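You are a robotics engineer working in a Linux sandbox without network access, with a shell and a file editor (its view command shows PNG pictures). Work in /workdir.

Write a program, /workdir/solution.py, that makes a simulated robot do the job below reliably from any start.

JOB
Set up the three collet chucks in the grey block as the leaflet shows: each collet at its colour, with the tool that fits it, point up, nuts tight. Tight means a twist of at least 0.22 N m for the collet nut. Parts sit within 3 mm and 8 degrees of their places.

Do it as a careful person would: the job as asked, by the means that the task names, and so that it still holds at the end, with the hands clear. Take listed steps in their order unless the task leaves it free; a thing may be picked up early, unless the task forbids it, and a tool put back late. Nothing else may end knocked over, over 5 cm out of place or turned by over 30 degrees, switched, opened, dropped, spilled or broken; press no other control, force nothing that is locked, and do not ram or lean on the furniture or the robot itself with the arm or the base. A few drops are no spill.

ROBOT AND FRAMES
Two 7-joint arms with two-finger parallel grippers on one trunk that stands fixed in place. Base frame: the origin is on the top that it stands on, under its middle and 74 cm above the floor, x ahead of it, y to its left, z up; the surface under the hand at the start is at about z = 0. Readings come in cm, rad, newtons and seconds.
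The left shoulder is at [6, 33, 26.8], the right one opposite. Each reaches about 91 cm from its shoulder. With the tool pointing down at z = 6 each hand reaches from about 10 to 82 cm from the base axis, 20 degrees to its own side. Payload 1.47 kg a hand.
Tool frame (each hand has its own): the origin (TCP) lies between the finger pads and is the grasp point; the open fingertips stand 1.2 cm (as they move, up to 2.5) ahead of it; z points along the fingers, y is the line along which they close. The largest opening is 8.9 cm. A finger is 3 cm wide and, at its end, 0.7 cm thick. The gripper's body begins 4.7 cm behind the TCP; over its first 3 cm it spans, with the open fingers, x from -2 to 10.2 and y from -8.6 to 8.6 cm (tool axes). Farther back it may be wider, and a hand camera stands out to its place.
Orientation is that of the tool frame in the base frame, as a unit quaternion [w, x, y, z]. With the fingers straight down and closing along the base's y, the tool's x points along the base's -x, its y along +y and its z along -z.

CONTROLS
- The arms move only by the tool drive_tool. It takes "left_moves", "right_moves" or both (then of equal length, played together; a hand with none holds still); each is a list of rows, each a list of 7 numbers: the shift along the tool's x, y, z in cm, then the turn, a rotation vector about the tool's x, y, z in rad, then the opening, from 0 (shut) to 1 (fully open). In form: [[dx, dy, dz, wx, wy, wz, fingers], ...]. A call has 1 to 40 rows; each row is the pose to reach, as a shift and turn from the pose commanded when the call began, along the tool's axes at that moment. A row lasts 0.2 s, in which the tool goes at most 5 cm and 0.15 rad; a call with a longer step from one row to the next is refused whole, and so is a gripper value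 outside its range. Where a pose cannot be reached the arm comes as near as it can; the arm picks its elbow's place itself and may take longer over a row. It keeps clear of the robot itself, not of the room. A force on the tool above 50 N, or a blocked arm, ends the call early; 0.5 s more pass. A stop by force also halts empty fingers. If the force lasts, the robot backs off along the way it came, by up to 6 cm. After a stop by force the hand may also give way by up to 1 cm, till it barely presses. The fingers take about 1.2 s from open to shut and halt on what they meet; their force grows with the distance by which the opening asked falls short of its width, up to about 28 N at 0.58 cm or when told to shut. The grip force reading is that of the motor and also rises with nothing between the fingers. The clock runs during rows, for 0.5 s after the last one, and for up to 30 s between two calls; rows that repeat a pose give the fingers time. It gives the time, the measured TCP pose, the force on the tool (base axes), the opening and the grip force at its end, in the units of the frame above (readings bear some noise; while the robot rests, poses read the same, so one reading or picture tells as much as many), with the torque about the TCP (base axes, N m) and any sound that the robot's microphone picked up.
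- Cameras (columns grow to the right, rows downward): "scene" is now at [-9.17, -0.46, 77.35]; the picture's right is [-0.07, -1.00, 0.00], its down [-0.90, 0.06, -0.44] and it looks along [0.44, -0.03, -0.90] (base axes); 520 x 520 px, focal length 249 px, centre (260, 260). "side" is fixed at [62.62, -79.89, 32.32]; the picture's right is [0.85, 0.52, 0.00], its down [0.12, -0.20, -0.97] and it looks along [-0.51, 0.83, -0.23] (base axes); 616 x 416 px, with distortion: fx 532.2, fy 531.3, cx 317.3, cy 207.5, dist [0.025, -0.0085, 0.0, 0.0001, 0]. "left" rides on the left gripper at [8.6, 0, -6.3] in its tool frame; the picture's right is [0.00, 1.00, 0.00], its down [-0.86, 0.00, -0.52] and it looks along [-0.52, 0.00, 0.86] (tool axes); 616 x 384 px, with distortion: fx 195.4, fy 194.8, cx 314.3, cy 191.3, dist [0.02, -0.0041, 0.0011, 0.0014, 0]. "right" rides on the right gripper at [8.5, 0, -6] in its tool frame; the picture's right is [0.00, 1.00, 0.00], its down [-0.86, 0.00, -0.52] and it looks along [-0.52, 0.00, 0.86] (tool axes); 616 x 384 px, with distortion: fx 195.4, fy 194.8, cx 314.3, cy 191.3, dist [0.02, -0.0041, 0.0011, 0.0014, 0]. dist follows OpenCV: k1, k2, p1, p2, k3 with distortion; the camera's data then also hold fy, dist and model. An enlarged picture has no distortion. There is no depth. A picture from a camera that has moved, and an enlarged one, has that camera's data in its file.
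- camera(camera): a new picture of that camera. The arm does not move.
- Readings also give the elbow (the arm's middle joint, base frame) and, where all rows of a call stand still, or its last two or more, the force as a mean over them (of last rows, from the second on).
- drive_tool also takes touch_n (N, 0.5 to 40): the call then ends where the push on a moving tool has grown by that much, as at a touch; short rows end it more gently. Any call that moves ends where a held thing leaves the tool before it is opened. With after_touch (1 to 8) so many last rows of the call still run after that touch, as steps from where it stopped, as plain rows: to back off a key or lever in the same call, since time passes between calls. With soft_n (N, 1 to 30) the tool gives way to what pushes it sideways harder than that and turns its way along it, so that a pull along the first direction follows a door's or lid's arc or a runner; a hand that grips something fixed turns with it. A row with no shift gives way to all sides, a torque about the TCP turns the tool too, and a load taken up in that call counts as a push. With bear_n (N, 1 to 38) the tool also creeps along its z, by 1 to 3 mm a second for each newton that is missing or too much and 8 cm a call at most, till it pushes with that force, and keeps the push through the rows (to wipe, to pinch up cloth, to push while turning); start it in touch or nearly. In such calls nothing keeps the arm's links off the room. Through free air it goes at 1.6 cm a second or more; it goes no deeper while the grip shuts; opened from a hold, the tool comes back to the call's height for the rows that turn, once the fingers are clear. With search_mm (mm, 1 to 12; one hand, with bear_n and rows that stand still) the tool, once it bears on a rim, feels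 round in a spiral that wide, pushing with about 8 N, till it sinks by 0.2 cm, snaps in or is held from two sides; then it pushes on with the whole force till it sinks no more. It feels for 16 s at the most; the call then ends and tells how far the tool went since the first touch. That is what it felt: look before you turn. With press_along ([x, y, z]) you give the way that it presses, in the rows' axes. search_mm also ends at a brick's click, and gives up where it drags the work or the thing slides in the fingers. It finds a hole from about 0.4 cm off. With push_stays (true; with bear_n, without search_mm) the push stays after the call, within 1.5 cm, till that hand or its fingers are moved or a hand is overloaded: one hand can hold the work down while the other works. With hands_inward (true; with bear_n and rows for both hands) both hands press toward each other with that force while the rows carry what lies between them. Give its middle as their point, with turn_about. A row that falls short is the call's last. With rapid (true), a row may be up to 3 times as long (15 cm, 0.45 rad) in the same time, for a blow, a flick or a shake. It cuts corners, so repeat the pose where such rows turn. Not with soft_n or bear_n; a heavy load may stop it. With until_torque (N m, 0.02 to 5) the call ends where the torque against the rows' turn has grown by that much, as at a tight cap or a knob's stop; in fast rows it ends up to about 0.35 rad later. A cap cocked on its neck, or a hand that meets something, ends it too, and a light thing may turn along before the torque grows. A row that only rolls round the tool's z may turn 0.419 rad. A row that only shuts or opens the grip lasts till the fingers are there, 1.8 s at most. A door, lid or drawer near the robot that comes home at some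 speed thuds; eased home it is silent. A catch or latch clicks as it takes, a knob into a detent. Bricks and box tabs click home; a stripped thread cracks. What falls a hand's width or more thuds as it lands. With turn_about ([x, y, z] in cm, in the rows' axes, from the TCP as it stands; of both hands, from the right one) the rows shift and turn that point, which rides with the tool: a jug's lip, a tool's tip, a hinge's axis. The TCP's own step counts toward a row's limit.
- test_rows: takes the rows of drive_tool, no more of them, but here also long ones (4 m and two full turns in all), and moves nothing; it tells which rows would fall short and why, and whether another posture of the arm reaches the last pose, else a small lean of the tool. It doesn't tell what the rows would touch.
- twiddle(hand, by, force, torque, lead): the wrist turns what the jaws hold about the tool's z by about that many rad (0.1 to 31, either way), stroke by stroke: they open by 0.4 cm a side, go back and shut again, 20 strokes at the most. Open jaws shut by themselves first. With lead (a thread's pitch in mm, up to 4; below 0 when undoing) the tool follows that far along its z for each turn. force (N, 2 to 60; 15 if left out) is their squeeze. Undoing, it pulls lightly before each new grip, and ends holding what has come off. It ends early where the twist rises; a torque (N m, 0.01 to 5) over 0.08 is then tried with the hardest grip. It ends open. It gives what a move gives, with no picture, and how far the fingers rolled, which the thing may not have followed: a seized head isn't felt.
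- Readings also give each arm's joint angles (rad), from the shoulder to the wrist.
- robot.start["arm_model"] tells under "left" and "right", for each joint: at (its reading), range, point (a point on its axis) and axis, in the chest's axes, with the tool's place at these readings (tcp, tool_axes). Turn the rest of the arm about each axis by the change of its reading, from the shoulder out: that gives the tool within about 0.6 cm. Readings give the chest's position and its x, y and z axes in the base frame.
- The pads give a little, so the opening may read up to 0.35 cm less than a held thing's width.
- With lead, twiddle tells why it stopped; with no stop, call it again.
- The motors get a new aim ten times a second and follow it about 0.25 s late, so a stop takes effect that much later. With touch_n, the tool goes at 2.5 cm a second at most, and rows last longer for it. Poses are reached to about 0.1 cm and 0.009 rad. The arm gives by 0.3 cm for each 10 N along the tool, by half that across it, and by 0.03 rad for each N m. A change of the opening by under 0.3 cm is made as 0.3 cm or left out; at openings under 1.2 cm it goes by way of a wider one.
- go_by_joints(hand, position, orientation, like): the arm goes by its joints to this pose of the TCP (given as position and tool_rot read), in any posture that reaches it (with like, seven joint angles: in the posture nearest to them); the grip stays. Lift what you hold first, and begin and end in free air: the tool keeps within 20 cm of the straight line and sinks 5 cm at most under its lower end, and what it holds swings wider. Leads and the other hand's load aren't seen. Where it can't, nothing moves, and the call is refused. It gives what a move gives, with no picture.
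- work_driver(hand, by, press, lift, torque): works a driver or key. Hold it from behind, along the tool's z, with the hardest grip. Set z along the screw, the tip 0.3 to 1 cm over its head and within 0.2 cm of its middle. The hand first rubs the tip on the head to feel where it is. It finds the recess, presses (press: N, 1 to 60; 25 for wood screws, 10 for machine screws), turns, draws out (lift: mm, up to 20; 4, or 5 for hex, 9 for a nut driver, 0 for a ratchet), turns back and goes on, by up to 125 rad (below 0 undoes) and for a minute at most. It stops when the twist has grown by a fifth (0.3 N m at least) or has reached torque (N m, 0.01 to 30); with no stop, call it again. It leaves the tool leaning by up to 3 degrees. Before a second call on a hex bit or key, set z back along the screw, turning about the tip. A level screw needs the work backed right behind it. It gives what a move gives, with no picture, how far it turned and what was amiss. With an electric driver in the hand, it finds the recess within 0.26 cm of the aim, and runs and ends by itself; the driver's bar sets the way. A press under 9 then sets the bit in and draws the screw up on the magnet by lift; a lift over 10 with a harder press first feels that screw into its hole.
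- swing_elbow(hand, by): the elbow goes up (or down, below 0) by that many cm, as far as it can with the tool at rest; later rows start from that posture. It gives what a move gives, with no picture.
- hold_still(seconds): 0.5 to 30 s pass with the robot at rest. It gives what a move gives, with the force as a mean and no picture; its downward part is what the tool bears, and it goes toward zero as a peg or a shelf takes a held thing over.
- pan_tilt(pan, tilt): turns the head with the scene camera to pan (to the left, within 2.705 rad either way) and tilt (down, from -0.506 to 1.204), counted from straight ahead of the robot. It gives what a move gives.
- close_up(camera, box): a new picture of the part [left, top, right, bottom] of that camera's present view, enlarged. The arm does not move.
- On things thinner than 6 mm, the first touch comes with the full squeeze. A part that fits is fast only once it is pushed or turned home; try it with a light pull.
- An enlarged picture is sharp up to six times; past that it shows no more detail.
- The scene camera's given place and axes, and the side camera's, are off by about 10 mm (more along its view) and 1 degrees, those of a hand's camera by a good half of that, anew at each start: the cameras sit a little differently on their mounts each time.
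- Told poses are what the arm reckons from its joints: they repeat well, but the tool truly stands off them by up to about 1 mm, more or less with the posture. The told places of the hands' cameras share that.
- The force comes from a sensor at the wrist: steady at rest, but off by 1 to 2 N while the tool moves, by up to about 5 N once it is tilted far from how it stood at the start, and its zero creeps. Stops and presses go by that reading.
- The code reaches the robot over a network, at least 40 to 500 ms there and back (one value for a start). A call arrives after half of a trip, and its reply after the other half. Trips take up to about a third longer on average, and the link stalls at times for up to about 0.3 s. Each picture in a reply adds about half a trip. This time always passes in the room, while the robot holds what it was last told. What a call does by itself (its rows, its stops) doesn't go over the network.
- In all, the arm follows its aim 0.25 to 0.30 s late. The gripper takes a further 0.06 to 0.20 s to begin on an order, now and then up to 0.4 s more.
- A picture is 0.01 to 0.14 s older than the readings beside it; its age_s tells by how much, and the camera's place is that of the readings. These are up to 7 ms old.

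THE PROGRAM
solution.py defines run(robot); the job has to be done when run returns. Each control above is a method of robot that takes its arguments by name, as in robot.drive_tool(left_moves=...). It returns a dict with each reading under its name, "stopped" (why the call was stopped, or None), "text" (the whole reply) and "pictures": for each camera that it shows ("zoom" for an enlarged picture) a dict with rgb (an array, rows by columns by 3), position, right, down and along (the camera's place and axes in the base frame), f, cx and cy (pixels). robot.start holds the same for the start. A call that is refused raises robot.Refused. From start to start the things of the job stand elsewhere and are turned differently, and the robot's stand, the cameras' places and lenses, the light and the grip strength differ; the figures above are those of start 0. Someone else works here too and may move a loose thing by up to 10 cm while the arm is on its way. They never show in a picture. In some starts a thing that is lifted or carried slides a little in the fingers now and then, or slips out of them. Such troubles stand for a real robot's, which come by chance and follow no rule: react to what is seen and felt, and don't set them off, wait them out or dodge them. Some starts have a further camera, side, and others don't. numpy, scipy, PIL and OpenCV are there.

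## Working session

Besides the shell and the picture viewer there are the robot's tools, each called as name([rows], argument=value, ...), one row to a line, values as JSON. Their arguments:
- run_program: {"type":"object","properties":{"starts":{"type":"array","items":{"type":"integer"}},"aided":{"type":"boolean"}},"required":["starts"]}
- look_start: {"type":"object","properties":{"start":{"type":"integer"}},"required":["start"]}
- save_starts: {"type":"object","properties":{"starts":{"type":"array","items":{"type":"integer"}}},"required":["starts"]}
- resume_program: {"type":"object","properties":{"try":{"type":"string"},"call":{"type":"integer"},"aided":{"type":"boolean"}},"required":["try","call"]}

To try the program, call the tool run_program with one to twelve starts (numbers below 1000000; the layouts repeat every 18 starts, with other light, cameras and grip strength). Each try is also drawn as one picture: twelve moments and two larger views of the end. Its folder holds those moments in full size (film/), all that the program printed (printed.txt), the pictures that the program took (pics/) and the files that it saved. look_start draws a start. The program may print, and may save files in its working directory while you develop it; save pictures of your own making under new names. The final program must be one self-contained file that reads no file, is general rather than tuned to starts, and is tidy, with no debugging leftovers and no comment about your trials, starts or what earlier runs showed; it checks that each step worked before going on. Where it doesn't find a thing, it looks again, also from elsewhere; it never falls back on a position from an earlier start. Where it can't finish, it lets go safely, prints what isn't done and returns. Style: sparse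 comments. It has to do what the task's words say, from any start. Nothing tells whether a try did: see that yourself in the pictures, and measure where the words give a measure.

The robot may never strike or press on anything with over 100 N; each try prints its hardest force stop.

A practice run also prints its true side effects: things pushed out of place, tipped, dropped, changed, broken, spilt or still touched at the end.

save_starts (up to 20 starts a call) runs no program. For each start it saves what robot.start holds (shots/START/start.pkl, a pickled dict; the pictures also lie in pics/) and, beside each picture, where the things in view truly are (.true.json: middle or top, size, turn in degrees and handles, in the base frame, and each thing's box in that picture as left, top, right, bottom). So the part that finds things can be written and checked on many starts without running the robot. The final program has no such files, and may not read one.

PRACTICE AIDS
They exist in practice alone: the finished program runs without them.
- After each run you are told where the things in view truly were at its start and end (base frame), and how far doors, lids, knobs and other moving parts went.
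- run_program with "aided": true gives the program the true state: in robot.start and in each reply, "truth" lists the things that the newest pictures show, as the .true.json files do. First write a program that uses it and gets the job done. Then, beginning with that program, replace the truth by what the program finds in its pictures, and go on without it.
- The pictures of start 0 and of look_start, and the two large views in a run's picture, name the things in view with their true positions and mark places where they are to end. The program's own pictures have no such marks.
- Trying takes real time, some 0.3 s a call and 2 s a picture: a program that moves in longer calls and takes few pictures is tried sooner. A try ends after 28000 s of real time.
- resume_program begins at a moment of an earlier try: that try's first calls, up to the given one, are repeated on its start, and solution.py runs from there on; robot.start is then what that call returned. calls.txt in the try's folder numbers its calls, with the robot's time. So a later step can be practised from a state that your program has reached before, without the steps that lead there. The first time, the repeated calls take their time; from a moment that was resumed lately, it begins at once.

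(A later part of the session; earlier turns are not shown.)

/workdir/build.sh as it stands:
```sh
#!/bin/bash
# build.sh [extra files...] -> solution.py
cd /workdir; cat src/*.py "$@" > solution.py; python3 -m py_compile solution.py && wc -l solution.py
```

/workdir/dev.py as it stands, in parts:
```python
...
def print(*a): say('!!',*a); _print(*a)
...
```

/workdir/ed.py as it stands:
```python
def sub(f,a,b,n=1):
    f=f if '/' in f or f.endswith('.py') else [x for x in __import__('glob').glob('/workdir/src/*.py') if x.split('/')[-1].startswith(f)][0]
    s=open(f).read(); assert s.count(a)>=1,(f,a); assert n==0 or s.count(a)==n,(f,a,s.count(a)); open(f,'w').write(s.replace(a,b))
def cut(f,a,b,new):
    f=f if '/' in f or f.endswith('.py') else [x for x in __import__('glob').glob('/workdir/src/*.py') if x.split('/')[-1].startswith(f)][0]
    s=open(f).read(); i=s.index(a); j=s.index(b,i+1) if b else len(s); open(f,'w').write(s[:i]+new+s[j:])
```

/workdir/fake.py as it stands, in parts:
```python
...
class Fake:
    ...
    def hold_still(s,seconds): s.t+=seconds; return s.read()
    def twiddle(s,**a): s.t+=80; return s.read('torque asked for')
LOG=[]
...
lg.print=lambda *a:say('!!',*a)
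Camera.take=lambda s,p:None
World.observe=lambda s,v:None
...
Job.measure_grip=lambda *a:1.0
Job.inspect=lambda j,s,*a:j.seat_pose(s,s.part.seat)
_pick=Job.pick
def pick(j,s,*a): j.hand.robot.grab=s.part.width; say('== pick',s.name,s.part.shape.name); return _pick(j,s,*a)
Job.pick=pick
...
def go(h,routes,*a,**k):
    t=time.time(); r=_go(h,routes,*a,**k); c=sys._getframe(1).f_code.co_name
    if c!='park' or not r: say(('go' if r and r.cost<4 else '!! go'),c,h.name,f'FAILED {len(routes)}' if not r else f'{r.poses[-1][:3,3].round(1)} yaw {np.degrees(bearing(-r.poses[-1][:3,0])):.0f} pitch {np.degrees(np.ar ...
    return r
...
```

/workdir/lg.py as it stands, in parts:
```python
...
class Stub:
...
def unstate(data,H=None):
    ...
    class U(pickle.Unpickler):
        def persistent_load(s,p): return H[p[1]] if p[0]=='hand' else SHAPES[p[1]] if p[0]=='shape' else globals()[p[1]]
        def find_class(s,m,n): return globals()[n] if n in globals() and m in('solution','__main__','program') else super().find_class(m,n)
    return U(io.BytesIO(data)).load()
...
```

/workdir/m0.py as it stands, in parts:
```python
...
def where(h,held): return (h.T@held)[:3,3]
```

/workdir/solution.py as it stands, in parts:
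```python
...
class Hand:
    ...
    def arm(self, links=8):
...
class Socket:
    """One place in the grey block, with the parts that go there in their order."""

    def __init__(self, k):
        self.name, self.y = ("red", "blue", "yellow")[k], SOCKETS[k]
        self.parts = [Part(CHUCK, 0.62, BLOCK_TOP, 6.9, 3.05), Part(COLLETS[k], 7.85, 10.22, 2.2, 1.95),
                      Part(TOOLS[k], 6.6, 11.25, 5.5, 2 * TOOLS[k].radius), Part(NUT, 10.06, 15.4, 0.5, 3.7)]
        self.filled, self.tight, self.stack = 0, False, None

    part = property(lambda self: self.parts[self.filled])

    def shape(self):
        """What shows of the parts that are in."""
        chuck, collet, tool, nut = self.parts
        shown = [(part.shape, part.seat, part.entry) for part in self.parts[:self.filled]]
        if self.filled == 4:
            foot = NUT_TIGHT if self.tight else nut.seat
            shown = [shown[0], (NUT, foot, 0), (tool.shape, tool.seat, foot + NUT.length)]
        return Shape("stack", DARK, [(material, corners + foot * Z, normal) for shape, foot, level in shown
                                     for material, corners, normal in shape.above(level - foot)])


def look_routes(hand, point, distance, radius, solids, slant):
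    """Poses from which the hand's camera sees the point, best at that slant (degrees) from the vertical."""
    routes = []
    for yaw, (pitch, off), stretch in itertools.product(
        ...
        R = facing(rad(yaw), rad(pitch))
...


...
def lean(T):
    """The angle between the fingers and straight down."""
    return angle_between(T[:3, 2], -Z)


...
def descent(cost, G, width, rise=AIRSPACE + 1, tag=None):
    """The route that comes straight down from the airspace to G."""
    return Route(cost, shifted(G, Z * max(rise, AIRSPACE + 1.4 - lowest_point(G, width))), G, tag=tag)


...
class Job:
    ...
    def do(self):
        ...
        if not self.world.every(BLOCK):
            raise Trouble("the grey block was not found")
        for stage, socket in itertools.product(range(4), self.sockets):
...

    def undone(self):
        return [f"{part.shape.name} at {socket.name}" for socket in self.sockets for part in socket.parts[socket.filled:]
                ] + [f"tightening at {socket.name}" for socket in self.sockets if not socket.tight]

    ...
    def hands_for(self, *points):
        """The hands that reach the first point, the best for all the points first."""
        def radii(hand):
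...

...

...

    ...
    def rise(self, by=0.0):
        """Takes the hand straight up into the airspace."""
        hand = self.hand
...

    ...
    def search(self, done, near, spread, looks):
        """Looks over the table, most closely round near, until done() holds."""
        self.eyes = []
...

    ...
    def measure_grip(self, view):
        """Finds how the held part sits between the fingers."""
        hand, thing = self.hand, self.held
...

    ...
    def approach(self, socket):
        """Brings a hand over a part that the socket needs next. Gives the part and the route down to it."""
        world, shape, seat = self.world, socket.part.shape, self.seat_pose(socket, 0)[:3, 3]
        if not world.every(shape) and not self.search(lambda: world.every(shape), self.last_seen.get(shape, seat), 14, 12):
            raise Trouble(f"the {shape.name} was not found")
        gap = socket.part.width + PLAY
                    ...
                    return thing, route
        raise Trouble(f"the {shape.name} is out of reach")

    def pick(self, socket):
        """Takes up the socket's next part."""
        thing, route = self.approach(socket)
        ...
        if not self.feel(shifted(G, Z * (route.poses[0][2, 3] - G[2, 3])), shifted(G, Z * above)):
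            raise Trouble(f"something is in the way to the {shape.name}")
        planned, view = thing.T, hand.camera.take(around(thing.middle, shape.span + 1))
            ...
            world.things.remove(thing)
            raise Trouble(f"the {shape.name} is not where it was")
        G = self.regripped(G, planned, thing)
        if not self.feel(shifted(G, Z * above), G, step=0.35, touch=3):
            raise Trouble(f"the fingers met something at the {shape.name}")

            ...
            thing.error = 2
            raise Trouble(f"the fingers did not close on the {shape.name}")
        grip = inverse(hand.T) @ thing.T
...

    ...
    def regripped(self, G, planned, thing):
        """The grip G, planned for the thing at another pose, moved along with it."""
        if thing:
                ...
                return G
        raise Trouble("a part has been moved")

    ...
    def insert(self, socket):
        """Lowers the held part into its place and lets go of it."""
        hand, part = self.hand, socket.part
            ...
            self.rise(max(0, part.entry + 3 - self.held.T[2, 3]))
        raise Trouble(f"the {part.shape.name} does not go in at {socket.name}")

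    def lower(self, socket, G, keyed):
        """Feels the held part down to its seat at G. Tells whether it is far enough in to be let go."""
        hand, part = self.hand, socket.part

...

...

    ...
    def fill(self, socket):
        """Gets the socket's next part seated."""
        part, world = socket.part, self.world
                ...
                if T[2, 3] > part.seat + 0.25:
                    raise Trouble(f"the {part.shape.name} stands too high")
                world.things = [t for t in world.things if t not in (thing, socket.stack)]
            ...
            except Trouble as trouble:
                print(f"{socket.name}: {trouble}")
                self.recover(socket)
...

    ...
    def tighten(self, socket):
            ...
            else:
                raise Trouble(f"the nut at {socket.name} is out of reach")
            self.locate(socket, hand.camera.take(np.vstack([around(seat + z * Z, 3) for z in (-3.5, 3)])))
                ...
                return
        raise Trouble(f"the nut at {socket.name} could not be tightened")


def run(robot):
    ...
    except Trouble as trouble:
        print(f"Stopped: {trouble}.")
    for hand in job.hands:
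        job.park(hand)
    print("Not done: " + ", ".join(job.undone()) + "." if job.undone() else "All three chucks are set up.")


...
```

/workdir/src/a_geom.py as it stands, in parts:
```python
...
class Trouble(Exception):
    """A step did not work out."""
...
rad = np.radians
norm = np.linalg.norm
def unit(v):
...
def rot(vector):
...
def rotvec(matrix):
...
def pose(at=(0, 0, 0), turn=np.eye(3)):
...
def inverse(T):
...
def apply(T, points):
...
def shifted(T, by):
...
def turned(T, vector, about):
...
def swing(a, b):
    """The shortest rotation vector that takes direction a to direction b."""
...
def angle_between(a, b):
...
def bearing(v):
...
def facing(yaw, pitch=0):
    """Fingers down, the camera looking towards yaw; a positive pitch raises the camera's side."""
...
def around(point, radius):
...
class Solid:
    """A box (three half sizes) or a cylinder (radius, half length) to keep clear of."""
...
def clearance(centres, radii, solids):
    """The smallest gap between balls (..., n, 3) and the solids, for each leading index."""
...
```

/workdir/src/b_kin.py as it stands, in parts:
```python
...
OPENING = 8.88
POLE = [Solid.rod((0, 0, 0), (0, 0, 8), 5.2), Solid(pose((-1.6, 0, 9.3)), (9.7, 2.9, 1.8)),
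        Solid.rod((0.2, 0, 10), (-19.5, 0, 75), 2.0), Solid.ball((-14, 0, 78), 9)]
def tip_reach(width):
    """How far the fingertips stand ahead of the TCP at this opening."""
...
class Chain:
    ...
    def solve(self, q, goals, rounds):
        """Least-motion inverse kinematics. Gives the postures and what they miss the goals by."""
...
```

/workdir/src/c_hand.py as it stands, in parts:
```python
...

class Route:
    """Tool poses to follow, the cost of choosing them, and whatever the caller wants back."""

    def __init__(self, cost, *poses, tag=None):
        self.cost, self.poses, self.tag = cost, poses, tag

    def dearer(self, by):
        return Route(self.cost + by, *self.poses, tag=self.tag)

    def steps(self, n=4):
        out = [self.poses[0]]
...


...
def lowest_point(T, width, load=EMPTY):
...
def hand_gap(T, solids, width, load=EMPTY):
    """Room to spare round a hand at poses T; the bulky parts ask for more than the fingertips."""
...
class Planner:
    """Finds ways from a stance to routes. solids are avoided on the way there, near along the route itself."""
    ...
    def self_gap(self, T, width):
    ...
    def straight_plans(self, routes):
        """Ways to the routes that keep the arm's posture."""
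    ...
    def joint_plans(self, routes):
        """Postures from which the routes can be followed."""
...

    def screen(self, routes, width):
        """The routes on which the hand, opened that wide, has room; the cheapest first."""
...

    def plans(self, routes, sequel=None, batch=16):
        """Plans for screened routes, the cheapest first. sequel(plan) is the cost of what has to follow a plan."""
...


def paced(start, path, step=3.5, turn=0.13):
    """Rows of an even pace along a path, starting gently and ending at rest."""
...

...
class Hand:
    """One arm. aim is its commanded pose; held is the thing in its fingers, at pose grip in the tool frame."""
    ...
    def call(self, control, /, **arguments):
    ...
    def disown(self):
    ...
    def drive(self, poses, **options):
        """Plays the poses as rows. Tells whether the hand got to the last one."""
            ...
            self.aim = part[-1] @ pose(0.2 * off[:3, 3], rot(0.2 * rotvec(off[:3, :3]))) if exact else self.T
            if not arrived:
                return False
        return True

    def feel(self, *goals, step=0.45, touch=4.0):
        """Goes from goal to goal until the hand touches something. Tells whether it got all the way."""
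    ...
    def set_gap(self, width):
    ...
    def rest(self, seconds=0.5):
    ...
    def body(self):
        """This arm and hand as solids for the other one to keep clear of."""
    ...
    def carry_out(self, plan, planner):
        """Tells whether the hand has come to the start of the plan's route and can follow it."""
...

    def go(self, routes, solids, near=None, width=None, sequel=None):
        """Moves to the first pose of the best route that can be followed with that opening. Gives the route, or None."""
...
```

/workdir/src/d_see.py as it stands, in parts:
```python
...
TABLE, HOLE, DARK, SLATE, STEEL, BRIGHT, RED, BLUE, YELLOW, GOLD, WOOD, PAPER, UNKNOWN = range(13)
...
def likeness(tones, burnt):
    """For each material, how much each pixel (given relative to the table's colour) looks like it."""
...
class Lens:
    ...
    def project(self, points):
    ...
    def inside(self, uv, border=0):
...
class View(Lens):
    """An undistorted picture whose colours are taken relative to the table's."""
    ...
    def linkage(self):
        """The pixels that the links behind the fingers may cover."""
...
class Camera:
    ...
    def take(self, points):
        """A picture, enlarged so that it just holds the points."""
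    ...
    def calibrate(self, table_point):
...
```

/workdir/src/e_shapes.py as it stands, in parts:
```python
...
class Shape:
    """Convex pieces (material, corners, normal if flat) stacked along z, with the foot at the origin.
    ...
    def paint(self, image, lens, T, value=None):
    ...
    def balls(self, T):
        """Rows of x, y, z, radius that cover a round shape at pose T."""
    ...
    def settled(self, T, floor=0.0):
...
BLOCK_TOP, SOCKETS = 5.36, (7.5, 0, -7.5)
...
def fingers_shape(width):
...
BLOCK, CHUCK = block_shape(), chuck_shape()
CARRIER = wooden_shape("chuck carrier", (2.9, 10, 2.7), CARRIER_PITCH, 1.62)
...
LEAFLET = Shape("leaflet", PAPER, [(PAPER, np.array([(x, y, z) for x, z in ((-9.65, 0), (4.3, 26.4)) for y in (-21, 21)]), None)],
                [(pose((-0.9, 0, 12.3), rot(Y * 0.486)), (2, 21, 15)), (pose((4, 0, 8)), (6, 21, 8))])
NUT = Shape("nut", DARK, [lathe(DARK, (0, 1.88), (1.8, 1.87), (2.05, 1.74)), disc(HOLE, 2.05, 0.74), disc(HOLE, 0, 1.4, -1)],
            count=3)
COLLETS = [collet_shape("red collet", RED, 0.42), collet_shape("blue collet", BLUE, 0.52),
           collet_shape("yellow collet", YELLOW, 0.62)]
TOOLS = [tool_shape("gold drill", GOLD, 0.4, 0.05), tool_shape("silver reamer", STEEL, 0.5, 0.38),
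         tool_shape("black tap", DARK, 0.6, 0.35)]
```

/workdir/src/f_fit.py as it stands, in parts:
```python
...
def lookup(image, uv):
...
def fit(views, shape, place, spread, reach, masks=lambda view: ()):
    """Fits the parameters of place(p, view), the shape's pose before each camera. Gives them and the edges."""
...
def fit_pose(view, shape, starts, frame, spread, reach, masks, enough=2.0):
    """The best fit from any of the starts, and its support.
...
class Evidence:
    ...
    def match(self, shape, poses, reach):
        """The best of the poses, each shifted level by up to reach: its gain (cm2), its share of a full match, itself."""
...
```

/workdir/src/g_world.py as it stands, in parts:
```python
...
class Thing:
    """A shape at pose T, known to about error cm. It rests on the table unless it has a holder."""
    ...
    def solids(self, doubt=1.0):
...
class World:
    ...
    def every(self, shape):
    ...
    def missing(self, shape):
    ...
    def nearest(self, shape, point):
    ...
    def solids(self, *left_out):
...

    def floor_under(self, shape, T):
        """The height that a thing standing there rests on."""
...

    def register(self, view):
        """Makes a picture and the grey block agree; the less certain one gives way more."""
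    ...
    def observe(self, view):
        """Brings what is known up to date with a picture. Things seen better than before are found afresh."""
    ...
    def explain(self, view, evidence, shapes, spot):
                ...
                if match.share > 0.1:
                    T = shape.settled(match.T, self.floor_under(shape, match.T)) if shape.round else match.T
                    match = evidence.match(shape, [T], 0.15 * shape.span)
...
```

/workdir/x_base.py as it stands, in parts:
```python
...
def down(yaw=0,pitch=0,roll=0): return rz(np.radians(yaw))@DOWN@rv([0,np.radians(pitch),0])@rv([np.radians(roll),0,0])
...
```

```bash
cd /workdir && python3 - <<'EOF'
from ed import *
cut('c_','class Route:','    def steps','''class Route:
    """Tool poses to follow with the fingers that wide, the cost of choosing them, and whatever the caller wants back."""

    def __init__(self, cost, poses, width=OPENING, tag=None):
        self.cost, self.poses, self.width, self.tag = cost, poses, width, tag

    def dearer(self, by):
        return Route(self.cost + by, self.poses, self.width, self.tag)

''')
cut('c_','    def screen(','    def plans(','''    def screen(self, routes):
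        """The routes on which the hand itself has room, the cheapest first."""
        kept = []
        for width in {route.width for route in routes}:
            alike = [route for route in routes if route.width == width]
            steps = np.array([route.steps(2) for route in alike])
            room, own = hand_gap(steps, self.near, width).min(1), self.self_gap(steps, width).min(1)
            kept += [route.dearer(1.5 * max(0, 0.8 - r) + 1.5 * max(0, 3.2 - o))
                     for route, r, o in zip(alike, room, own) if r > 0.08 and o > 1.6]
        return sorted(kept, key=lambda route: route.cost)

''')
cut('c_','    def plans(','def paced','''    def plans(self, routes, sequel=None, batch=16, effort=200):
        """Plans for the routes, the cheapest first. sequel(plan) is the cost of what has to follow a plan."""
        routes, fresh, rated = self.screen(routes)[:10 * batch], [], []
        for spent in range(effort):
            fresh.sort(key=lambda plan: plan.cost)
            rated.sort(key=lambda plan: plan.cost)
            hopes = [routes[0].cost + 1.5 if routes else np.inf, fresh[0].cost if fresh else np.inf,
                     rated[0].cost - 0.3 - 0.1 * spent if rated else np.inf]
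            if min(hopes) == np.inf:
                return
            if hopes[2] == min(hopes):
                yield rated.pop(0)
            elif hopes[1] == min(hopes):
                plan = fresh.pop(0)
                rated.append(plan._replace(cost=plan.cost + (sequel(plan) if sequel else 0)))
            else:
                first, routes = routes[:batch], routes[batch:]
                loaded = len(self.stance.load)
                fresh += self.straight_plans(first) if loaded else self.straight_plans(first[:6]) + self.joint_plans(first)


''')
cut('c_','    def go(self',None,'''    def go(self, routes, solids, near=None, sequel=None):
        """Moves to the first pose of the best route that can be followed. Gives that route, or None."""
        for _ in range(5):
            origin = self.stance
            planner = Planner(self, origin, solids, near or solids)
            for plan in itertools.islice(planner.plans(routes, sequel), 40):
                if self.carry_out(plan, planner):
                    return plan.route
                if plan.way is None:
                    routes = [route for route in routes if route.poses is not plan.route.poses]
                if np.abs(self.q - origin.q).max() > 0.02:
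                    break
            else:
                break
        return None
''')
sub('c_','''            if not arrived:
                return False
''','''            if reply["stopped"] and not options and "left the tool" not in reply["stopped"]:
                raise Trouble(f"the {self.name} hand was stopped on its way")
            if not arrived:
                return False
''')
cut('g_','    def floor_under','    def register','''    def berth(self, shape, T):
        """The height that a thing there rests on, and how much of its length is sunk in a hole."""
        for carrier in self.every(CARRIER) if shape is CHUCK and T[2, 2] > 0.9 else []:
            if (np.abs(apply(inverse(carrier.T), T[:3, 3])[:2]) < (2.5, 9.5)).all():
                return 0.6, 4.8
        return (0.5, 2.5) if shape in TOOLS and T[2, 2] > 0.9 else (0.0, 0.0)

    def refine(self, thing, views, reach):
        """Fits a resting thing's pose to the pictures' edges. Gives the share of its outline that they bear out."""
        shape, start, middle = thing.shape, thing.T, thing.middle
        lying = abs(start[2, 2]) < 0.9
        floor, sunk = self.berth(shape, start)
        across = unit(np.cross(Z, thing.axis))

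        def moved(p):
            T = shifted(turned(turned(start, thing.axis * p[4], middle), Z * p[2] + across * p[3], middle), (p[0], p[1], 0))
            return shape.settled(T, floor) if shape.round else T

        masks = {view: self.masks(view, thing) for view in views}
        spread = (1, 1, 0.2 * (lying or shape is CHUCK or not shape.round), *[0.15 * (lying and shape is CHUCK)] * 2)
        p, edges = fit(views, shape.cut(sunk), lambda p, view: inverse(view.T) @ moved(p), spread, reach, masks.get)
        thing.T = moved(p)
        return np.mean([e.support(inverse(e.view.T) @ thing.T) for e in edges])

''')
sub('g_','self.floor_under(shape, match.T))','self.berth(shape, match.T)[0])')
EOF
cat > src/h_job.py <<'EOF'


# ---------------------------------------------------------------- planning looks and grips

AIRSPACE = 10.0  # hands travel above this, since loose things may have been moved
PLAY = 1.6  # how much wider than a part the fingers open
GRID = np.stack(np.meshgrid(np.arange(0, 65, 4), np.arange(-68, 69, 4), [0], indexing="ij"), -1)[:, :, 0].astype(float)
NUT_TIGHT = 9.57

# seat and entry: heights of the part's foot when it is home and when it begins to go in; drop: how far it may fall home
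Part = namedtuple("Part", "shape seat entry drop")
# the fingers end at low along the part, which is that wide between the levels in span
Hold = namedtuple("Hold", "cost low span width pitches")


class Socket:
    """One place in the grey block, with the parts that go there in their order."""

    def __init__(self, k):
        self.name, self.y = ("red", "blue", "yellow")[k], SOCKETS[k]
        self.parts = [Part(CHUCK, 0.62, BLOCK_TOP, 1.5), Part(COLLETS[k], 7.85, 10.22, 1.2),
                      Part(TOOLS[k], 6.6, 11.25, 3.0), Part(NUT, 10.06, 15.4, 1.0)]
        self.filled, self.tight, self.stack = 0, False, None

    part = property(lambda self: self.parts[self.filled])

    def shape(self):
        """What shows of the parts that are in."""
        chuck, collet, tool, nut = self.parts
        shown = [(part.shape, part.seat, part.entry) for part in self.parts[:self.filled]]
        if self.filled == 4:
            foot = NUT_TIGHT if self.tight else nut.seat
            shown = [shown[0], (NUT, foot, 0), (tool.shape, tool.seat, foot + NUT.length)]
        return Shape("stack", DARK, [(material, corners + foot * Z, normal) for shape, foot, level in shown
                                     for material, corners, normal in shape.above(level - foot)])


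def look_routes(hand, point, distance, radius, solids, slant):
    """Poses from which the hand's camera sees the point, best at that slant (degrees) from the vertical."""
    routes = []
    angles = (15, 15), (30, 30), (0, 12), (0, 30), (30, 12), (45, 25), (45, 10), (-15, 30), (-30, 25)
    for yaw, (pitch, off), stretch in itertools.product(range(0, 360, 30), angles, (1, 1.25, 1.6)):
        R = facing(rad(yaw), rad(pitch))
        eye = point - stretch * distance * R @ (-np.sin(rad(off)), 0, np.cos(rad(off)))
        cost = abs(abs(off - pitch) - slant) / 15 + abs(pitch) / 90 + 3 * (stretch - 1)
        routes.append(Route(cost, [pose(eye - R @ hand.camera.mount[:3, 3], R)], tag=eye))
    spots = point + 0.6 * radius * np.array([0 * X, 0 * X, X, Y, -X, -Y]) + Z
    sights = np.array([np.linspace(route.tag, spots, 14, axis=1)[:, :-2] for route in routes])
    hidden = clearance(sights, 0.8, solids + hand.arm(1) + hand.other.body() + POLE) < 0
    return [route.dearer(4 * share) for route, share in zip(routes, hidden.mean(1))]


def lean(T):
    """The angle between the fingers and straight down."""
    return angle_between(T[:3, 2], -Z)


def pitch_of(axis):
    """The pitch of a hand that holds a part upright whose axis, in the tool frame, is this."""
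    return np.arctan2(axis[0], -axis[2])


def descent(cost, G, width, load=EMPTY, rise=0.0, tag=None):
    """The route that comes straight down from the airspace to G."""
    rise = max(rise, AIRSPACE + 1.4 - lowest_point(G, width, load))
    return Route(cost, [shifted(G, Z * rise), G], width + PLAY, tag)


def holds(shape, lying):
    usual, square = (0, 15, 30, 40, 50, 60), (75, 90)
    if shape is CHUCK and lying:
        return [Hold(0, 4.6, (4.8, 6.7), 4.5, (30, 40, 50, 60, 80)), Hold(1, 1.6, (3.6, 4.8), 3.1, (70, 80, 90))]
    if shape is CHUCK:
        return [Hold(0, 6.9, (6.7, 9.4), 3.05, usual)]
    if shape is NUT:
        return [Hold(0, 0.2 if lying else 0.5, (0, 1.8), 3.7, usual + square * lying)]
    if shape in TOOLS:
        return [Hold(0, 3.8 if lying else 5.5, (0, 8.4), 2 * shape.radius, square if lying else usual)]
    return [Hold(0, 1.4 if lying else 2.2, (0.7, 3.4), 1.95, usual + square * lying),
            Hold(2, None, (0.7, 3.4), 1.95, () if lying else (30, 40, 50, 60))]


def grip_pose(R, foot, axis, hold):
    """The tool pose, turned as R, that holds a part so. With no low, the pads' upper corners pinch its top."""
    pitch = pitch_of(R.T @ axis)
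    side, sin, cos = 1 if pitch >= 0 else -1, abs(np.sin(pitch)), np.cos(pitch)
    low, inset = hold.low, np.interp(np.degrees(abs(pitch)), (0, 15, 55, 90), (1.5, 1.05, 0, -1))
    if low is None:
        low, inset = hold.span[1] - 0.6 - 3 * sin, 3 * cos - 0.45
    tip = tip_reach(hold.width)
    G = pose(foot + axis * low - R @ (side * (inset * cos - 1.5), 0, tip + inset * sin), R)
    corners = [(x, y, tip) for x in (-1.5, 1.5) for y in (-hold.width / 2 - PLAY, hold.width / 2 + PLAY)]
    return shifted(G, Z * max(0, 0.15 - apply(G, corners)[:, 2].min()))


def grip_routes(thing):
    """Routes down to the grips on a thing; their tags are the holds."""
    shape, foot, axis = thing.shape, thing.T[:3, 3], thing.axis
    lying, inverted = bool(abs(axis[2]) < 0.7), axis[2] < -0.7
    if inverted:
        foot, axis = foot + axis * shape.length, -axis
    frame = rot(Z * bearing(axis)) @ rot(Y * angle_between(Z, axis)) if lying else np.eye(3)
    routes = []
    for hold in holds(shape, lying):
        levels = np.linspace(*hold.span, 40)
        for yaw, pitch in itertools.product(range(0, 360, 180 if lying else 15), {*hold.pitches, *-np.array(hold.pitches)}):
            G = grip_pose(frame @ facing(rad(yaw), rad(pitch)), foot, axis, hold)
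            x, _, z = apply(inverse(G), foot + levels[:, None] * axis).T - np.array([[0], [0], [tip_reach(hold.width)]])
            contact = np.ptp(hold.span) * ((np.abs(x) < 1.5) & (z < 0) & (z > -3.5)).mean()
            if lean(G) < rad(62) and contact > 0.5 and not (inverted and abs(pitch) < 30):
                leans = np.abs([np.degrees(lean(G)), 90 - abs(pitch) if inverted else pitch])
                cost = hold.cost + leans.sum() / 90 + (leans ** 2).sum() / 5000 + 2 * max(0, 1.2 - contact)
                routes.append(descent(cost, G, hold.width, tag=hold))
    return routes


def likeliest_grip(believed, seen, length, eye, pivot):
    """Weighs a part's pose as seen from the eye against no slip, a slide, a tilt about the pivot, or both."""
    ends, across, centre = np.outer((0, length), Z), pivot[:3, 1], pivot[:3, 3]
    axis = believed[:3, 2]
    aside = np.cross(across, axis)
    model, observed = [], []
    for before, after in zip(apply(believed, ends), apply(seen, ends)):
        ray = unit(before - eye)
        for sense in (np.cross(across, ray) / 0.08, ray / 0.35):
            model.append(np.array([aside, axis, np.cross(across, before - centre)]) @ sense)
            observed.append((after - before) @ sense)
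    model, options = np.array(model), []
    for odds, spread in ((0.8, (0.06, 0.08, 0.006)), (0.08, (0.06, 0.6, 0.006)), (0.08, (0.06, 0.08, 0.15)), (0.04, (0.4, 0.6, 0.25))):
        prior = np.diag(spread) ** 2
        scatter = model @ prior @ model.T + np.eye(4)
        weighted = np.linalg.solve(scatter, observed)
        options.append((np.log(odds) - (weighted @ observed + np.linalg.slogdet(scatter)[1]) / 2, prior @ model.T @ weighted))
    p = max(options, key=lambda option: option[0])[1]
    spin = rotvec(seen[:3, :3] @ believed[:3, :3].T) @ axis
    T = turned(turned(believed, 0.5 * spin * axis, believed[:3, 3]), across * p[2], centre)
    return shifted(T, p[0] * aside + p[1] * axis)


# ---------------------------------------------------------------- the job

class Job:
    def __init__(self, robot):
        readings = dict(robot.start)
        left, right = self.hands = [Hand(robot, name, readings) for name in ("left", "right")]
        left.other, right.other = right, left
        self.world, self.sockets = World(), [Socket(k) for k in range(3)]
        self.hand, self.parked = right, []
        self.eyes, self.last_seen, self.taken_from = [], {}, None

    def do(self):
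        self.search(lambda: not any(self.world.missing(shape) for shape in self.world.due), np.array([30, -8, 0]), 27, 9)
        if not self.world.every(BLOCK):
            raise Trouble("the grey block was not found")
        for stage, socket in itertools.product(range(4), self.sockets):
            if socket.filled == stage:
                self.fill(socket)
            if stage == 3 and not socket.tight:
                self.tighten(socket)

    def undone(self):
        return ([f"{part.shape.name} at {socket.name}" for socket in self.sockets for part in socket.parts[socket.filled:]]
                + [f"tightening at {socket.name}" for socket in self.sockets if not socket.tight])

    # -- getting about

    def obstacles(self, *left_out):
        unseen = [Solid(pose((68, 0, 13)), (22, 90, 14))] if self.world.missing(LEAFLET) else []
        return self.world.solids(self.hand.held, *left_out) + unseen

    def airspace(self, *left_out):
        return self.obstacles(*left_out) + [Solid(pose((35, 0, 0)), (45, 90, AIRSPACE))]

    def hands_for(self, *points):
        """The hands that reach the first point, the best for all the points first."""
        def radii(hand):
            return norm((np.array(points) - hand.chain.base)[:, :2], axis=1)

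        def cost(hand):
            return (np.maximum(0, 20 - radii(hand)) + np.maximum(0, radii(hand) - 52)).sum() + 4 * (hand is not self.hand)

        return sorted([hand for hand in self.hands if radii(hand)[0] < 76], key=cost)

    def park(self, hand):
        side = np.sign(hand.chain.base[1])
        routes = [Route(0.05 * (x - 8), [pose((x, side * 68, 32), facing(rad(yaw)))]) for x in (8, 20) for yaw in (0, 180, 90, -90)]
        if hand not in self.parked and hand.go(routes, self.airspace()):
            self.parked.append(hand)

    def use(self, hand):
        self.park(hand.other)
        self.hand, self.parked = hand, [h for h in self.parked if h is not hand]

    def rise(self, by=0.0):
        """Takes the hand straight up into the airspace."""
        hand = self.hand
        by = max(by, AIRSPACE + 1 - lowest_point(hand.aim, hand.width, hand.load))
        if by > 0.2:
            hand.drive(paced(hand.aim, [shifted(hand.aim, Z * by)], step=1.4))

    # -- looking

    def look(self, point, distance, radius, slant=0, hands=None):
        for hand in hands or self.hands_for(point):
            self.use(hand)
            routes = [route.dearer(1.5 * sum(norm(route.tag - eye) < 0.3 * distance for eye in self.eyes))
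                      for route in look_routes(hand, point, distance, radius, self.world.solids(), slant)]
            if hand.go(routes, self.airspace()):
                if not hand.camera.calibrated:
                    hand.camera.calibrate(point)
                if hand.opening < 1:
                    hand.set_gap(OPENING)
                view = hand.camera.take(around(point, radius))
                self.eyes.append(view.T[:3, 3])
                return view
        return None

    def employ(self, hand, point):
        """Takes up work near that point with a hand whose camera has been calibrated."""
        self.use(hand)
        for _ in range(3):
            if not hand.camera.calibrated:
                self.look(point * (1, 1, 0), 38, 17, hands=[hand])

    def search(self, done, near, spread, looks):
        """Looks over the table, most closely round near, until done() holds."""
        self.eyes = []
        unseen = np.exp(-0.5 * (norm((GRID - near)[..., :2], axis=-1) / spread) ** 2) + 0.01
        for k in range(looks):
            if done():
                break
            heaps = cv2.GaussianBlur(unseen, (0, 0), 3, borderType=cv2.BORDER_CONSTANT)
            point = GRID[np.unravel_index(heaps.argmax(), heaps.shape)]
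            view = self.look(point, 42 if spread > 20 else 36, 22 if spread > 20 else 17, 20 * (k % 3 == 2 and k > 2))
            unseen *= np.where(norm(GRID - point, axis=-1) < 14, 0.6, 1)
            if view:
                self.world.observe(view)
                backdrop = self.world.backdrop(view)
                clear = np.where(backdrop == TABLE, view.likeness[TABLE], ~view.blocked)
                clear = cv2.blur(clear.astype(np.float32), (25, 25))
                uv = view.project(GRID + 2 * Z)
                aside = norm((GRID - view.T[:3, 3])[..., :2], axis=-1)
                plain = view.inside(uv, 20) & (lookup(clear, uv) > 0.8) & (aside < 36)
                unseen *= np.where(plain, np.where(aside < 6, 0.3, 0.06), 1)
        return done()

    def forget(self, thing):
        self.world.things.remove(thing)
        self.last_seen[thing.shape] = thing.middle

    def seat_pose(self, socket, z):
        base = socket.stack.T if socket.stack else self.world.every(BLOCK)[0].T @ pose((0, socket.y, 0))
        return shifted(base, Z * z)

    def locate(self, socket, view):
        """Fits what the socket's next part goes into, and trusts the picture across its rays only."""
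        target, frame = socket.stack or self.world.every(BLOCK)[0], self.seat_pose(socket, 0)
        masks = self.world.masks(view, target)
        T, support = fit_pose(view, target.shape, [target.T], frame, (0.3, 0.3, 0, 0, 0, 0.02, 0), 0.45, masks)
        if support > 0.45:
            mouth = frame[:3, 3] + Z * apply(target.T, target.shape.corners)[:, 2].max()
            shift, ray = apply(T @ inverse(target.T), mouth) - mouth, unit(mouth - view.T[:3, 3])
            target.T, target.error = shifted(T, -(ray @ shift) * ray * (1, 1, 0)), 0.1

    # -- taking up and setting down

    def approach(self, socket):
        """Brings a hand over a part that the socket needs next. Gives the part and the route down to it."""
        world, shape, seat = self.world, socket.part.shape, self.seat_pose(socket, 0)[:3, 3]
        if not world.every(shape) and not self.search(lambda: world.every(shape), self.last_seen.get(shape, seat), 14, 12):
            raise Trouble(f"the {shape.name} was not found")
        things = sorted(world.every(shape), key=lambda t: (t.holder is not socket, t.upright, norm(t.middle - seat)))
        for thing, direct in itertools.product(things, (True, False)):
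            near = self.obstacles(thing)
            routes = [route for route in grip_routes(thing) if hand_gap(route.poses[1], near, route.width) > 0]

            def onward(plan):
                grip = inverse(plan.route.poses[1]) @ thing.T
                stance = Stance(plan.route.poses[0], plan.q, plan.route.tag.width, shape.balls(grip))
                ends = (self.seat_routes(socket, grip, stance.width) if direct else
                        self.rest_routes(socket, thing, grip, stance.width))
                plans = Planner(self.hand, stance, self.airspace(thing), near).plans(ends, batch=6, effort=7)
                return next((plan.cost for plan in plans), np.inf)

            for hand in self.hands_for(thing.middle, seat) if routes else []:
                self.employ(hand, thing.middle)
                route = hand.go(routes, self.airspace(), near, onward)
                if route:
                    hand.set_gap(route.width)
                    return thing, route
        raise Trouble(f"the {shape.name} is out of reach")

    def pick(self, socket):
        """Takes up the socket's next part."""
        thing, route = self.approach(socket)
        hand, world, shape, hold = self.hand, self.world, thing.shape, route.tag
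        G, planned = route.poses[1], thing.T
        self.last_seen[shape] = thing.middle
        if thing.holder is not socket:
            world.observe(hand.camera.take(around(thing.middle, 10)))
            thing = world.nearest(shape, thing.middle)
            G = self.regripped(G, planned, thing)
        above = Z * max(0, apply(thing.T, shape.corners)[:, 2].max() + 2 - lowest_point(G, route.width))
        if not hand.feel(shifted(G, Z * (hand.aim[2, 3] - G[2, 3])), shifted(G, above)):
            raise Trouble(f"something is in the way to the {shape.name}")
        if thing.holder is not socket:
            planned = thing.T
            if world.refine(thing, [hand.camera.take(around(thing.middle, shape.span + 1))], 0.35) < 0.4:
                self.forget(thing)
                raise Trouble(f"the {shape.name} is not where it was")
            G = self.regripped(G, planned, thing)
        flat = shape in TOOLS and not thing.upright
        hand.feel(shifted(G, above), shifted(G, -0.35 * flat * Z), step=0.35, touch=3)
        if hand.aim[2, 3] > G[2, 3] + 0.3:
            raise Trouble(f"the fingers met something at the {shape.name}")

        hand.set_gap(0)
        if not -0.45 < hand.width - hold.width < 0.3:
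            hand.set_gap(route.width + 1)
            self.forget(thing)
            raise Trouble(f"the fingers did not close on the {shape.name}")
        grip = inverse(hand.T) @ thing.T
        centre = apply(grip, Z * np.mean(hold.span))
        hand.hold(thing, shifted(turned(grip, swing(grip[:3, 2], unit(grip[:3, 2] * (1, 0, 1))), centre), -Y * centre[1]))
        world.in_rack = [tool for tool in world.in_rack if tool is not shape]
        self.taken_from = hand.aim
        self.rise()

    def regripped(self, G, planned, thing):
        """The grip G, planned for the thing at another pose, moved along with it."""
        if thing:
            middle = apply(planned, thing.shape.middle)
            turn = swing(planned[:3, 2], thing.axis)
            G = shifted(turned(G, Z * turn[2], middle), thing.middle - middle)
            if norm(thing.middle - middle) < 1.5 and norm(turn) < 0.25 and hand_gap(G, self.obstacles(thing), self.hand.width) > -0.1:
                return G
        raise Trouble("a part has been moved")

    def measure_grip(self, view):
        """Finds how the held part sits between the fingers."""
        hand, shape, believed = self.hand, self.hand.held.shape, self.hand.held.T
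        near_half = Shape("fingers", DARK, [(m, np.maximum(c, (0, -99, -99)), n) for m, c, n in fingers_shape(hand.width).pieces], [None])
        hidden = cv2.dilate(near_half.paint(view.linkage().astype(np.uint8), view, hand.T, 1), np.ones((7, 7))) > 0
        masks = self.world.backdrop(view, hand.held), hidden
        ends = apply(inverse(hand.T) @ believed, np.linspace(0, shape.length, 30)[:, None] * Z)
        pivot = hand.T @ pose(ends[norm(ends - Z * (tip_reach(hand.width) - 1.2), axis=1).argmin()])
        starts = [turned(shifted(believed, -Z * slide), pivot[:3, 1] * tilt, pivot[:3, 3])
                  for tilt in (0, 0.15, -0.15, 0.35, -0.35, 0.55, -0.55, 0.75, -0.75) for slide in (0, 0.5, 1, -0.5)]
        spread = 0.3, 0.05, 0.3, 0.01, 0.05, 0.01, 0.05 * (shape is CHUCK)
        T, support = fit_pose(view, shape, starts, pivot, spread, 0.3, masks, enough=0.68)
        if support > 0.55:
            if angle_between(T[:3, 2], believed[:3, 2]) < 0.15:
                T = likeliest_grip(believed, T, shape.length, view.T[:3, 3], pivot)
            hand.hold(hand.held, inverse(hand.T) @ T)

    def let_go(self):
        thing = self.hand.disown()
        self.hand.set_gap(self.hand.width + PLAY)
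        return thing

    def rest_routes(self, socket, thing, grip, width):
        """Routes that stand or lay a held thing on a free spot which both hands reach."""
        shape, spots = thing.shape, GRID.reshape(-1, 3)
        radii = np.array([norm(spots - hand.chain.base, axis=1) for hand in self.hands])
        room = clearance(spots[:, None] + Z, 0, self.obstacles(thing) + POLE)
        cost = (np.maximum(0, 6 + shape.span - room) + np.maximum(0, 25 - radii).sum(0) / 3 + np.maximum(0, radii - 52).sum(0) / 6
                + norm(spots - self.seat_pose(socket, 0)[:3, 3], axis=1) / 30)
        stances = ([(0, 80), (0, -80), (0.5, 0)] if shape is CHUCK else [(0, 90), (0, -90), (3, 60), (3, -60)] if shape in TOOLS
                   else [(0, 0), (3, 90), (3, -90)])
        routes = []
        for k, (extra, tilt), yaw in itertools.product(np.argsort(cost)[:4], stances, range(0, 360, 45)):
            T = shape.settled(pose(turn=facing(rad(yaw), pitch_of(grip[:3, 2]) + rad(tilt))) @ grip)
            G = shifted(T, spots[k] - apply(T, shape.middle) * (1, 1, 0)) @ inverse(grip)
            if lean(G) < rad(63):
                G = shifted(G, Z * max(0, 0.3 - lowest_point(G, width)))
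                routes.append(descent(cost[k] - cost.min() + extra + lean(G), G, width, shape.balls(grip)))
        return routes

    def free_hand(self, socket):
        """Gets the hand empty and into the airspace. What it holds is set down, or else put back."""
        hand = self.hand
        self.rise()
        if hand.held:
            self.measure_grip(hand.camera.take(apply(hand.held.T, hand.held.shape.corners)))
            routes = self.rest_routes(socket, hand.held, hand.grip, hand.width)
            route = hand.go(routes + [descent(9, self.taken_from, hand.width, hand.load)], self.airspace(), self.obstacles())
            hand.feel(shifted(route.poses[1], -Z) if route else shifted(hand.aim, -Z * hand.aim[2, 3]), step=0.35, touch=3)
            self.let_go().error = 1
            self.rise()

    # -- putting in

    def seat_routes(self, socket, grip, width):
        """Routes that bring a part with that grip to its seat; their tags are its spins. A chuck's slots should meet the keys."""
        shape, seat, entry, drop = socket.part
        return [descent(2.5 * (shape is CHUCK and spin % 180 > 0), self.seat_pose(socket, seat + drop) @ pose(turn=turn) @ inverse(grip),
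                        width, shape.balls(grip), entry + 3.5 - seat - drop, turn)
                for spin in range(0, 360, 15) for turn in [rot(Z * rad(spin))]]

    def insert(self, socket):
        """Lowers the held part into its place and lets go of it."""
        hand, part = self.hand, socket.part
        for _ in range(4):
            route = hand.go(self.seat_routes(socket, hand.grip, hand.width), self.airspace(), self.obstacles())
            if not route:
                raise Trouble(f"the {part.shape.name} has to be taken anew for the {socket.name} place")
            mouth = self.seat_pose(socket, part.entry)[:3, 3]
            view = hand.camera.take(np.vstack([apply(hand.held.T, part.shape.corners), around(mouth, 1.5),
                                               around(mouth * (1, 1, 0) + 7 * Z, 3.5)]))
            self.measure_grip(view)
            self.locate(socket, view)
            G = self.seat_pose(socket, part.seat) @ pose(turn=route.tag) @ inverse(hand.grip)
            off = inverse(route.poses[1]) @ shifted(G, Z * part.drop)
            if norm(off[:3, 3]) < 1.2 and norm(rotvec(off[:3, :3])) < 0.1:
                if self.lower(socket, G, keyed=part.shape is CHUCK and abs(route.tag[0, 1]) < 0.1 and hand.width < 4):
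                    self.let_go().holder = socket
                    return self.rise(min(8, part.shape.length + 1.5) if part.shape is not NUT else 8)
                self.rise(part.entry + 3 - hand.held.T[2, 3])
        raise Trouble(f"the {part.shape.name} does not go in at {socket.name}")

    def lower(self, socket, G, keyed):
        """Feels the held part down to its seat at G. Tells whether it is far enough in to be let go."""
        hand, part = self.hand, socket.part

        def short():
            return hand.held.T[2, 3] - part.seat

        def over(T, rise=0.0):
            return shifted(T, Z * (hand.aim[2, 3] - T[2, 3] + rise))

        hand.feel(over(G), shifted(G, -Z * 0.6), step=0.3)
        if short() > part.drop + 0.3 and short() < part.entry - part.seat + 0.6:
            hand.drive([hand.aim] * 3, bear_n=6, search_mm=4, press_along=(-hand.aim[2, :3]).tolist())
        for angle in (3, -3, 6, -6) if keyed else ():
            if 0.68 < short() < 1.1:
                again = turned(G, Z * rad(angle), self.seat_pose(socket, 0)[:3, 3])
                hand.drive(paced(hand.aim, [over(hand.aim, 0.8), over(again, 0.8)], 0.6, 0.05))
                hand.feel(shifted(again, -Z * 0.6), step=0.25)
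        return short() < part.drop + 0.3

    def sight(self, socket, part, view):
        """Where a picture shows the part standing in the socket, and how well it bears that out."""
        shape, seat = part.shape, self.seat_pose(socket, part.seat)
        top = shape.cut({CHUCK: 4.8, NUT: 0}.get(shape, shape.length - 1.2))
        starts = [shifted(seat, Z * z) for z in ((0, 0.83) if shape is CHUCK else np.arange(0, part.entry - part.seat, 0.5))]
        if shape is CHUCK:
            starts += [starts[1] @ pose(turn=rot(Z * rad(spin))) for spin in range(15, 180, 15)]
        masks = self.world.masks(view, next((t for t in self.world.every(shape) if t.holder is socket), None) or Thing(shape, seat))
        return fit_pose(view, top, starts, seat, (0.04, 0.04, 0.3, 0, 0, 0, 0.1 * (shape is CHUCK)), 0.25, masks, enough=0.8)

    def examine(self, socket, part):
        """Looks at a part in the socket, from elsewhere too unless it is plainly home. Gives its pose, or None."""
        top = self.seat_pose(socket, part.seat + part.shape.length)[:3, 3]
        best, self.eyes = (None, 0.5), []
        for k in range(3):
            view = self.look(top - Z, 21, 6, 50) if k else self.hand.camera.take(np.vstack([around(top - z * Z, 3.2) for z in (0, 3)]))
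            if view:
                T, support = self.sight(socket, part, view)
                if support > 0.6 and T[2, 3] < part.seat + 0.25:
                    return T
                best = max(best, (T, support), key=lambda seen: seen[1])
                if k and support > 0.7:
                    break
        return best[0]

    def confirm(self, socket):
        """Checks that the socket's next part is home, and counts it as done."""
        part, world = socket.part, self.world
        T = self.examine(socket, part)
        world.things = [t for t in world.things if not (t.shape is part.shape and t.holder is socket)]
        if T is None:
            self.last_seen[part.shape] = self.seat_pose(socket, 0)[:3, 3]
            raise Trouble(f"the {part.shape.name} is not in its place")
        if T[2, 3] > part.seat + 0.25:
            world.things.append(Thing(part.shape, T, holder=socket))
            raise Trouble(f"the {part.shape.name} stands too high")
        world.due[part.shape] -= 1
        socket.filled += 1
        if socket.stack:
            socket.stack.shape = socket.shape()
        else:
            socket.stack = Thing(socket.shape(), self.seat_pose(socket, 0), holder=socket)
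            world.things.append(socket.stack)

    def fill(self, socket):
        """Gets the socket's next part seated."""
        fell_there = False
        for _ in range(12):
            try:
                self.free_hand(socket)
                if not fell_there:
                    self.pick(socket)
                    self.insert(socket)
                fell_there = False
                return self.confirm(socket)
            except Trouble as trouble:
                print(f"{socket.name}: {trouble}")
                if isinstance(trouble, Lost):
                    self.forget(trouble.thing)
                    fell_there = norm((trouble.thing.middle - self.seat_pose(socket, 0)[:3, 3])[:2]) < 3
                    self.hand.set_gap(OPENING / 2)
                    self.hand.rest(2)
        raise Trouble(f"the {socket.part.shape.name} could not be set in at {socket.name}")

    def twist(self, socket, by):
        """Grips the socket's nut and turns it on or, below 0, back. Tells whether it has come tight."""
        nut, hold = socket.parts[3], holds(NUT, False)[0]
        seat = self.seat_pose(socket, nut.seat)[:3, 3]
        routes = [descent(0, grip_pose(facing(rad(yaw)), seat, Z, hold), hold.width, rise=7.5) for yaw in range(0, 360, 15)]
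        for hand in self.hands_for(seat):
            self.employ(hand, seat)
            route = hand.go(routes, self.airspace(), self.obstacles(socket.stack))
            if route:
                break
        else:
            raise Trouble(f"the nut at {socket.name} is out of reach")
        hand.set_gap(route.width)
        self.locate(socket, hand.camera.take(np.vstack([around(seat + z * Z, 3) for z in (-3.5, 3)])))
        off, why = self.seat_pose(socket, nut.seat)[:3, 3] - seat, None
        if hand.feel(*[shifted(T, off) for T in route.poses]):
            for _ in range(3 if by > 0 else 1):
                why = why or hand.call("twiddle", hand=hand.name, by=by, force=25, torque=0.35, lead=1.5 * np.sign(by))["stopped"]
                hand.aim = hand.T
            hand.set_gap(route.width)
        self.rise(7.5)
        return "torque asked for" in (why or "")

    def tighten(self, socket):
        """Runs the nut down and twists it tight. One that binds too high is backed off first."""
        for _ in range(4):
            try:
                self.rise()
                if self.twist(socket, 25):
                    T = self.examine(socket, socket.parts[3]._replace(seat=NUT_TIGHT))
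                    socket.tight = T is not None and T[2, 3] < NUT_TIGHT + 0.3
                    if socket.tight:
                        socket.stack.shape = socket.shape()
                        return
                    self.twist(socket, -10)
            except Trouble as trouble:
                print(f"{socket.name}: {trouble}")
        raise Trouble(f"the nut at {socket.name} could not be tightened")

    def withdraw(self):
        """Sets down what is still held, and takes both hands clear."""
        socket = next((socket for socket in self.sockets if not socket.tight), self.sockets[0])
        for step, argument in [(self.free_hand, socket)] * 2 + [(self.park, self.hand), (self.park, self.hand.other)]:
            try:
                step(argument)
            except (Trouble, self.hand.robot.Refused) as trouble:
                print(f"While withdrawing: {trouble}.")


def run(robot):
    job = Job(robot)
    try:
        job.do()
    except (Trouble, robot.Refused) as trouble:
        print(f"Stopped: {trouble}.")
    job.withdraw()
    print("Not done: " + ", ".join(job.undone()) + "." if job.undone() else "All three chucks are set up.")
EOF
python3 - <<'EOF'
from ed import *
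sub('fake.py',"Job.inspect=lambda j,s,*a:j.seat_pose(s,s.part.seat)","Job.examine=lambda j,s,p:j.seat_pose(s,p.seat)\nCamera.calibrate=lambda s,p:setattr(s,'calibrated',True)\nJob.employ=lambda j,h,p:j.use(h)")
sub('fake.py',"j.hand.robot.grab=s.part.width; ","")
sub('fake.py',"    if c!='park' or not r:","    if r and c=='approach': h.robot.grab=r.tag.width\n    if c!='park' or not r:")
sub('fake.py',"Camera.take=lambda s,p:None","Camera.take=lambda s,p:View.__new__(View)\nView.T=np.eye(4)")
EOF
./build.sh && python3 fake.py 0 v
```

```text
1875 solution.pyTraceback (most recent call last):
  File "/workdir/fake.py", line 92, in <module>
    LOG.clear(); t=time.time(); r,j=make(n)
                                    ~~~~^^^
  File "/workdir/fake.py", line 82, in make
    run=f'024_{n}' if n<9 else f'025_{n}'; W=unstate([e for e in entries(run) if 'checkpoint' in e][-1]['state'])[0]['world']
                                             ~~~~~~~^^^^^^^^^^^^^^^^^^^^^^^^^^^^^^^^^^^^^^^^^^^^^^^^^^^^^^^^^^^^^
  File "/workdir/lg.py", line 44, in unstate
    return U(io.BytesIO(data)).load()
           ~~~~~~~~~~~~~~~~~~~~~~~~^^
TypeError: Part.__new__() takes 5 positional arguments but 6 were given
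```

```bash
cd /workdir && python3 - <<'EOF'
from ed import *
sub('lg.py',"def find_class(s,m,n): return globals()[n]","def find_class(s,m,n): return (lambda *a:Part(*a[:len(Part._fields)])) if n=='Part' else globals()[n]")
EOF
python3 fake.py 0 v 2>&1 | cut -c1-150 | tail -70
```

```text
Traceback (most recent call last):
  File "/workdir/fake.py", line 92, in <module>
    LOG.clear(); t=time.time(); r,j=make(n)
                                    ~~~~^^^
  File "/workdir/fake.py", line 82, in make
    run=f'024_{n}' if n<9 else f'025_{n}'; W=unstate([e for e in entries(run) if 'checkpoint' in e][-1]['state'])[0]['world']
                                             ~~~~~~~^^^^^^^^^^^^^^^^^^^^^^^^^^^^^^^^^^^^^^^^^^^^^^^^^^^^^^^^^^^^^
  File "/workdir/lg.py", line 44, in unstate
    return U(io.BytesIO(data)).load()
           ~~~~~~~~~~~~~~~~~~~~~~~~^^
TypeError: Part.__new__() takes 5 positional arguments but 6 were given
```

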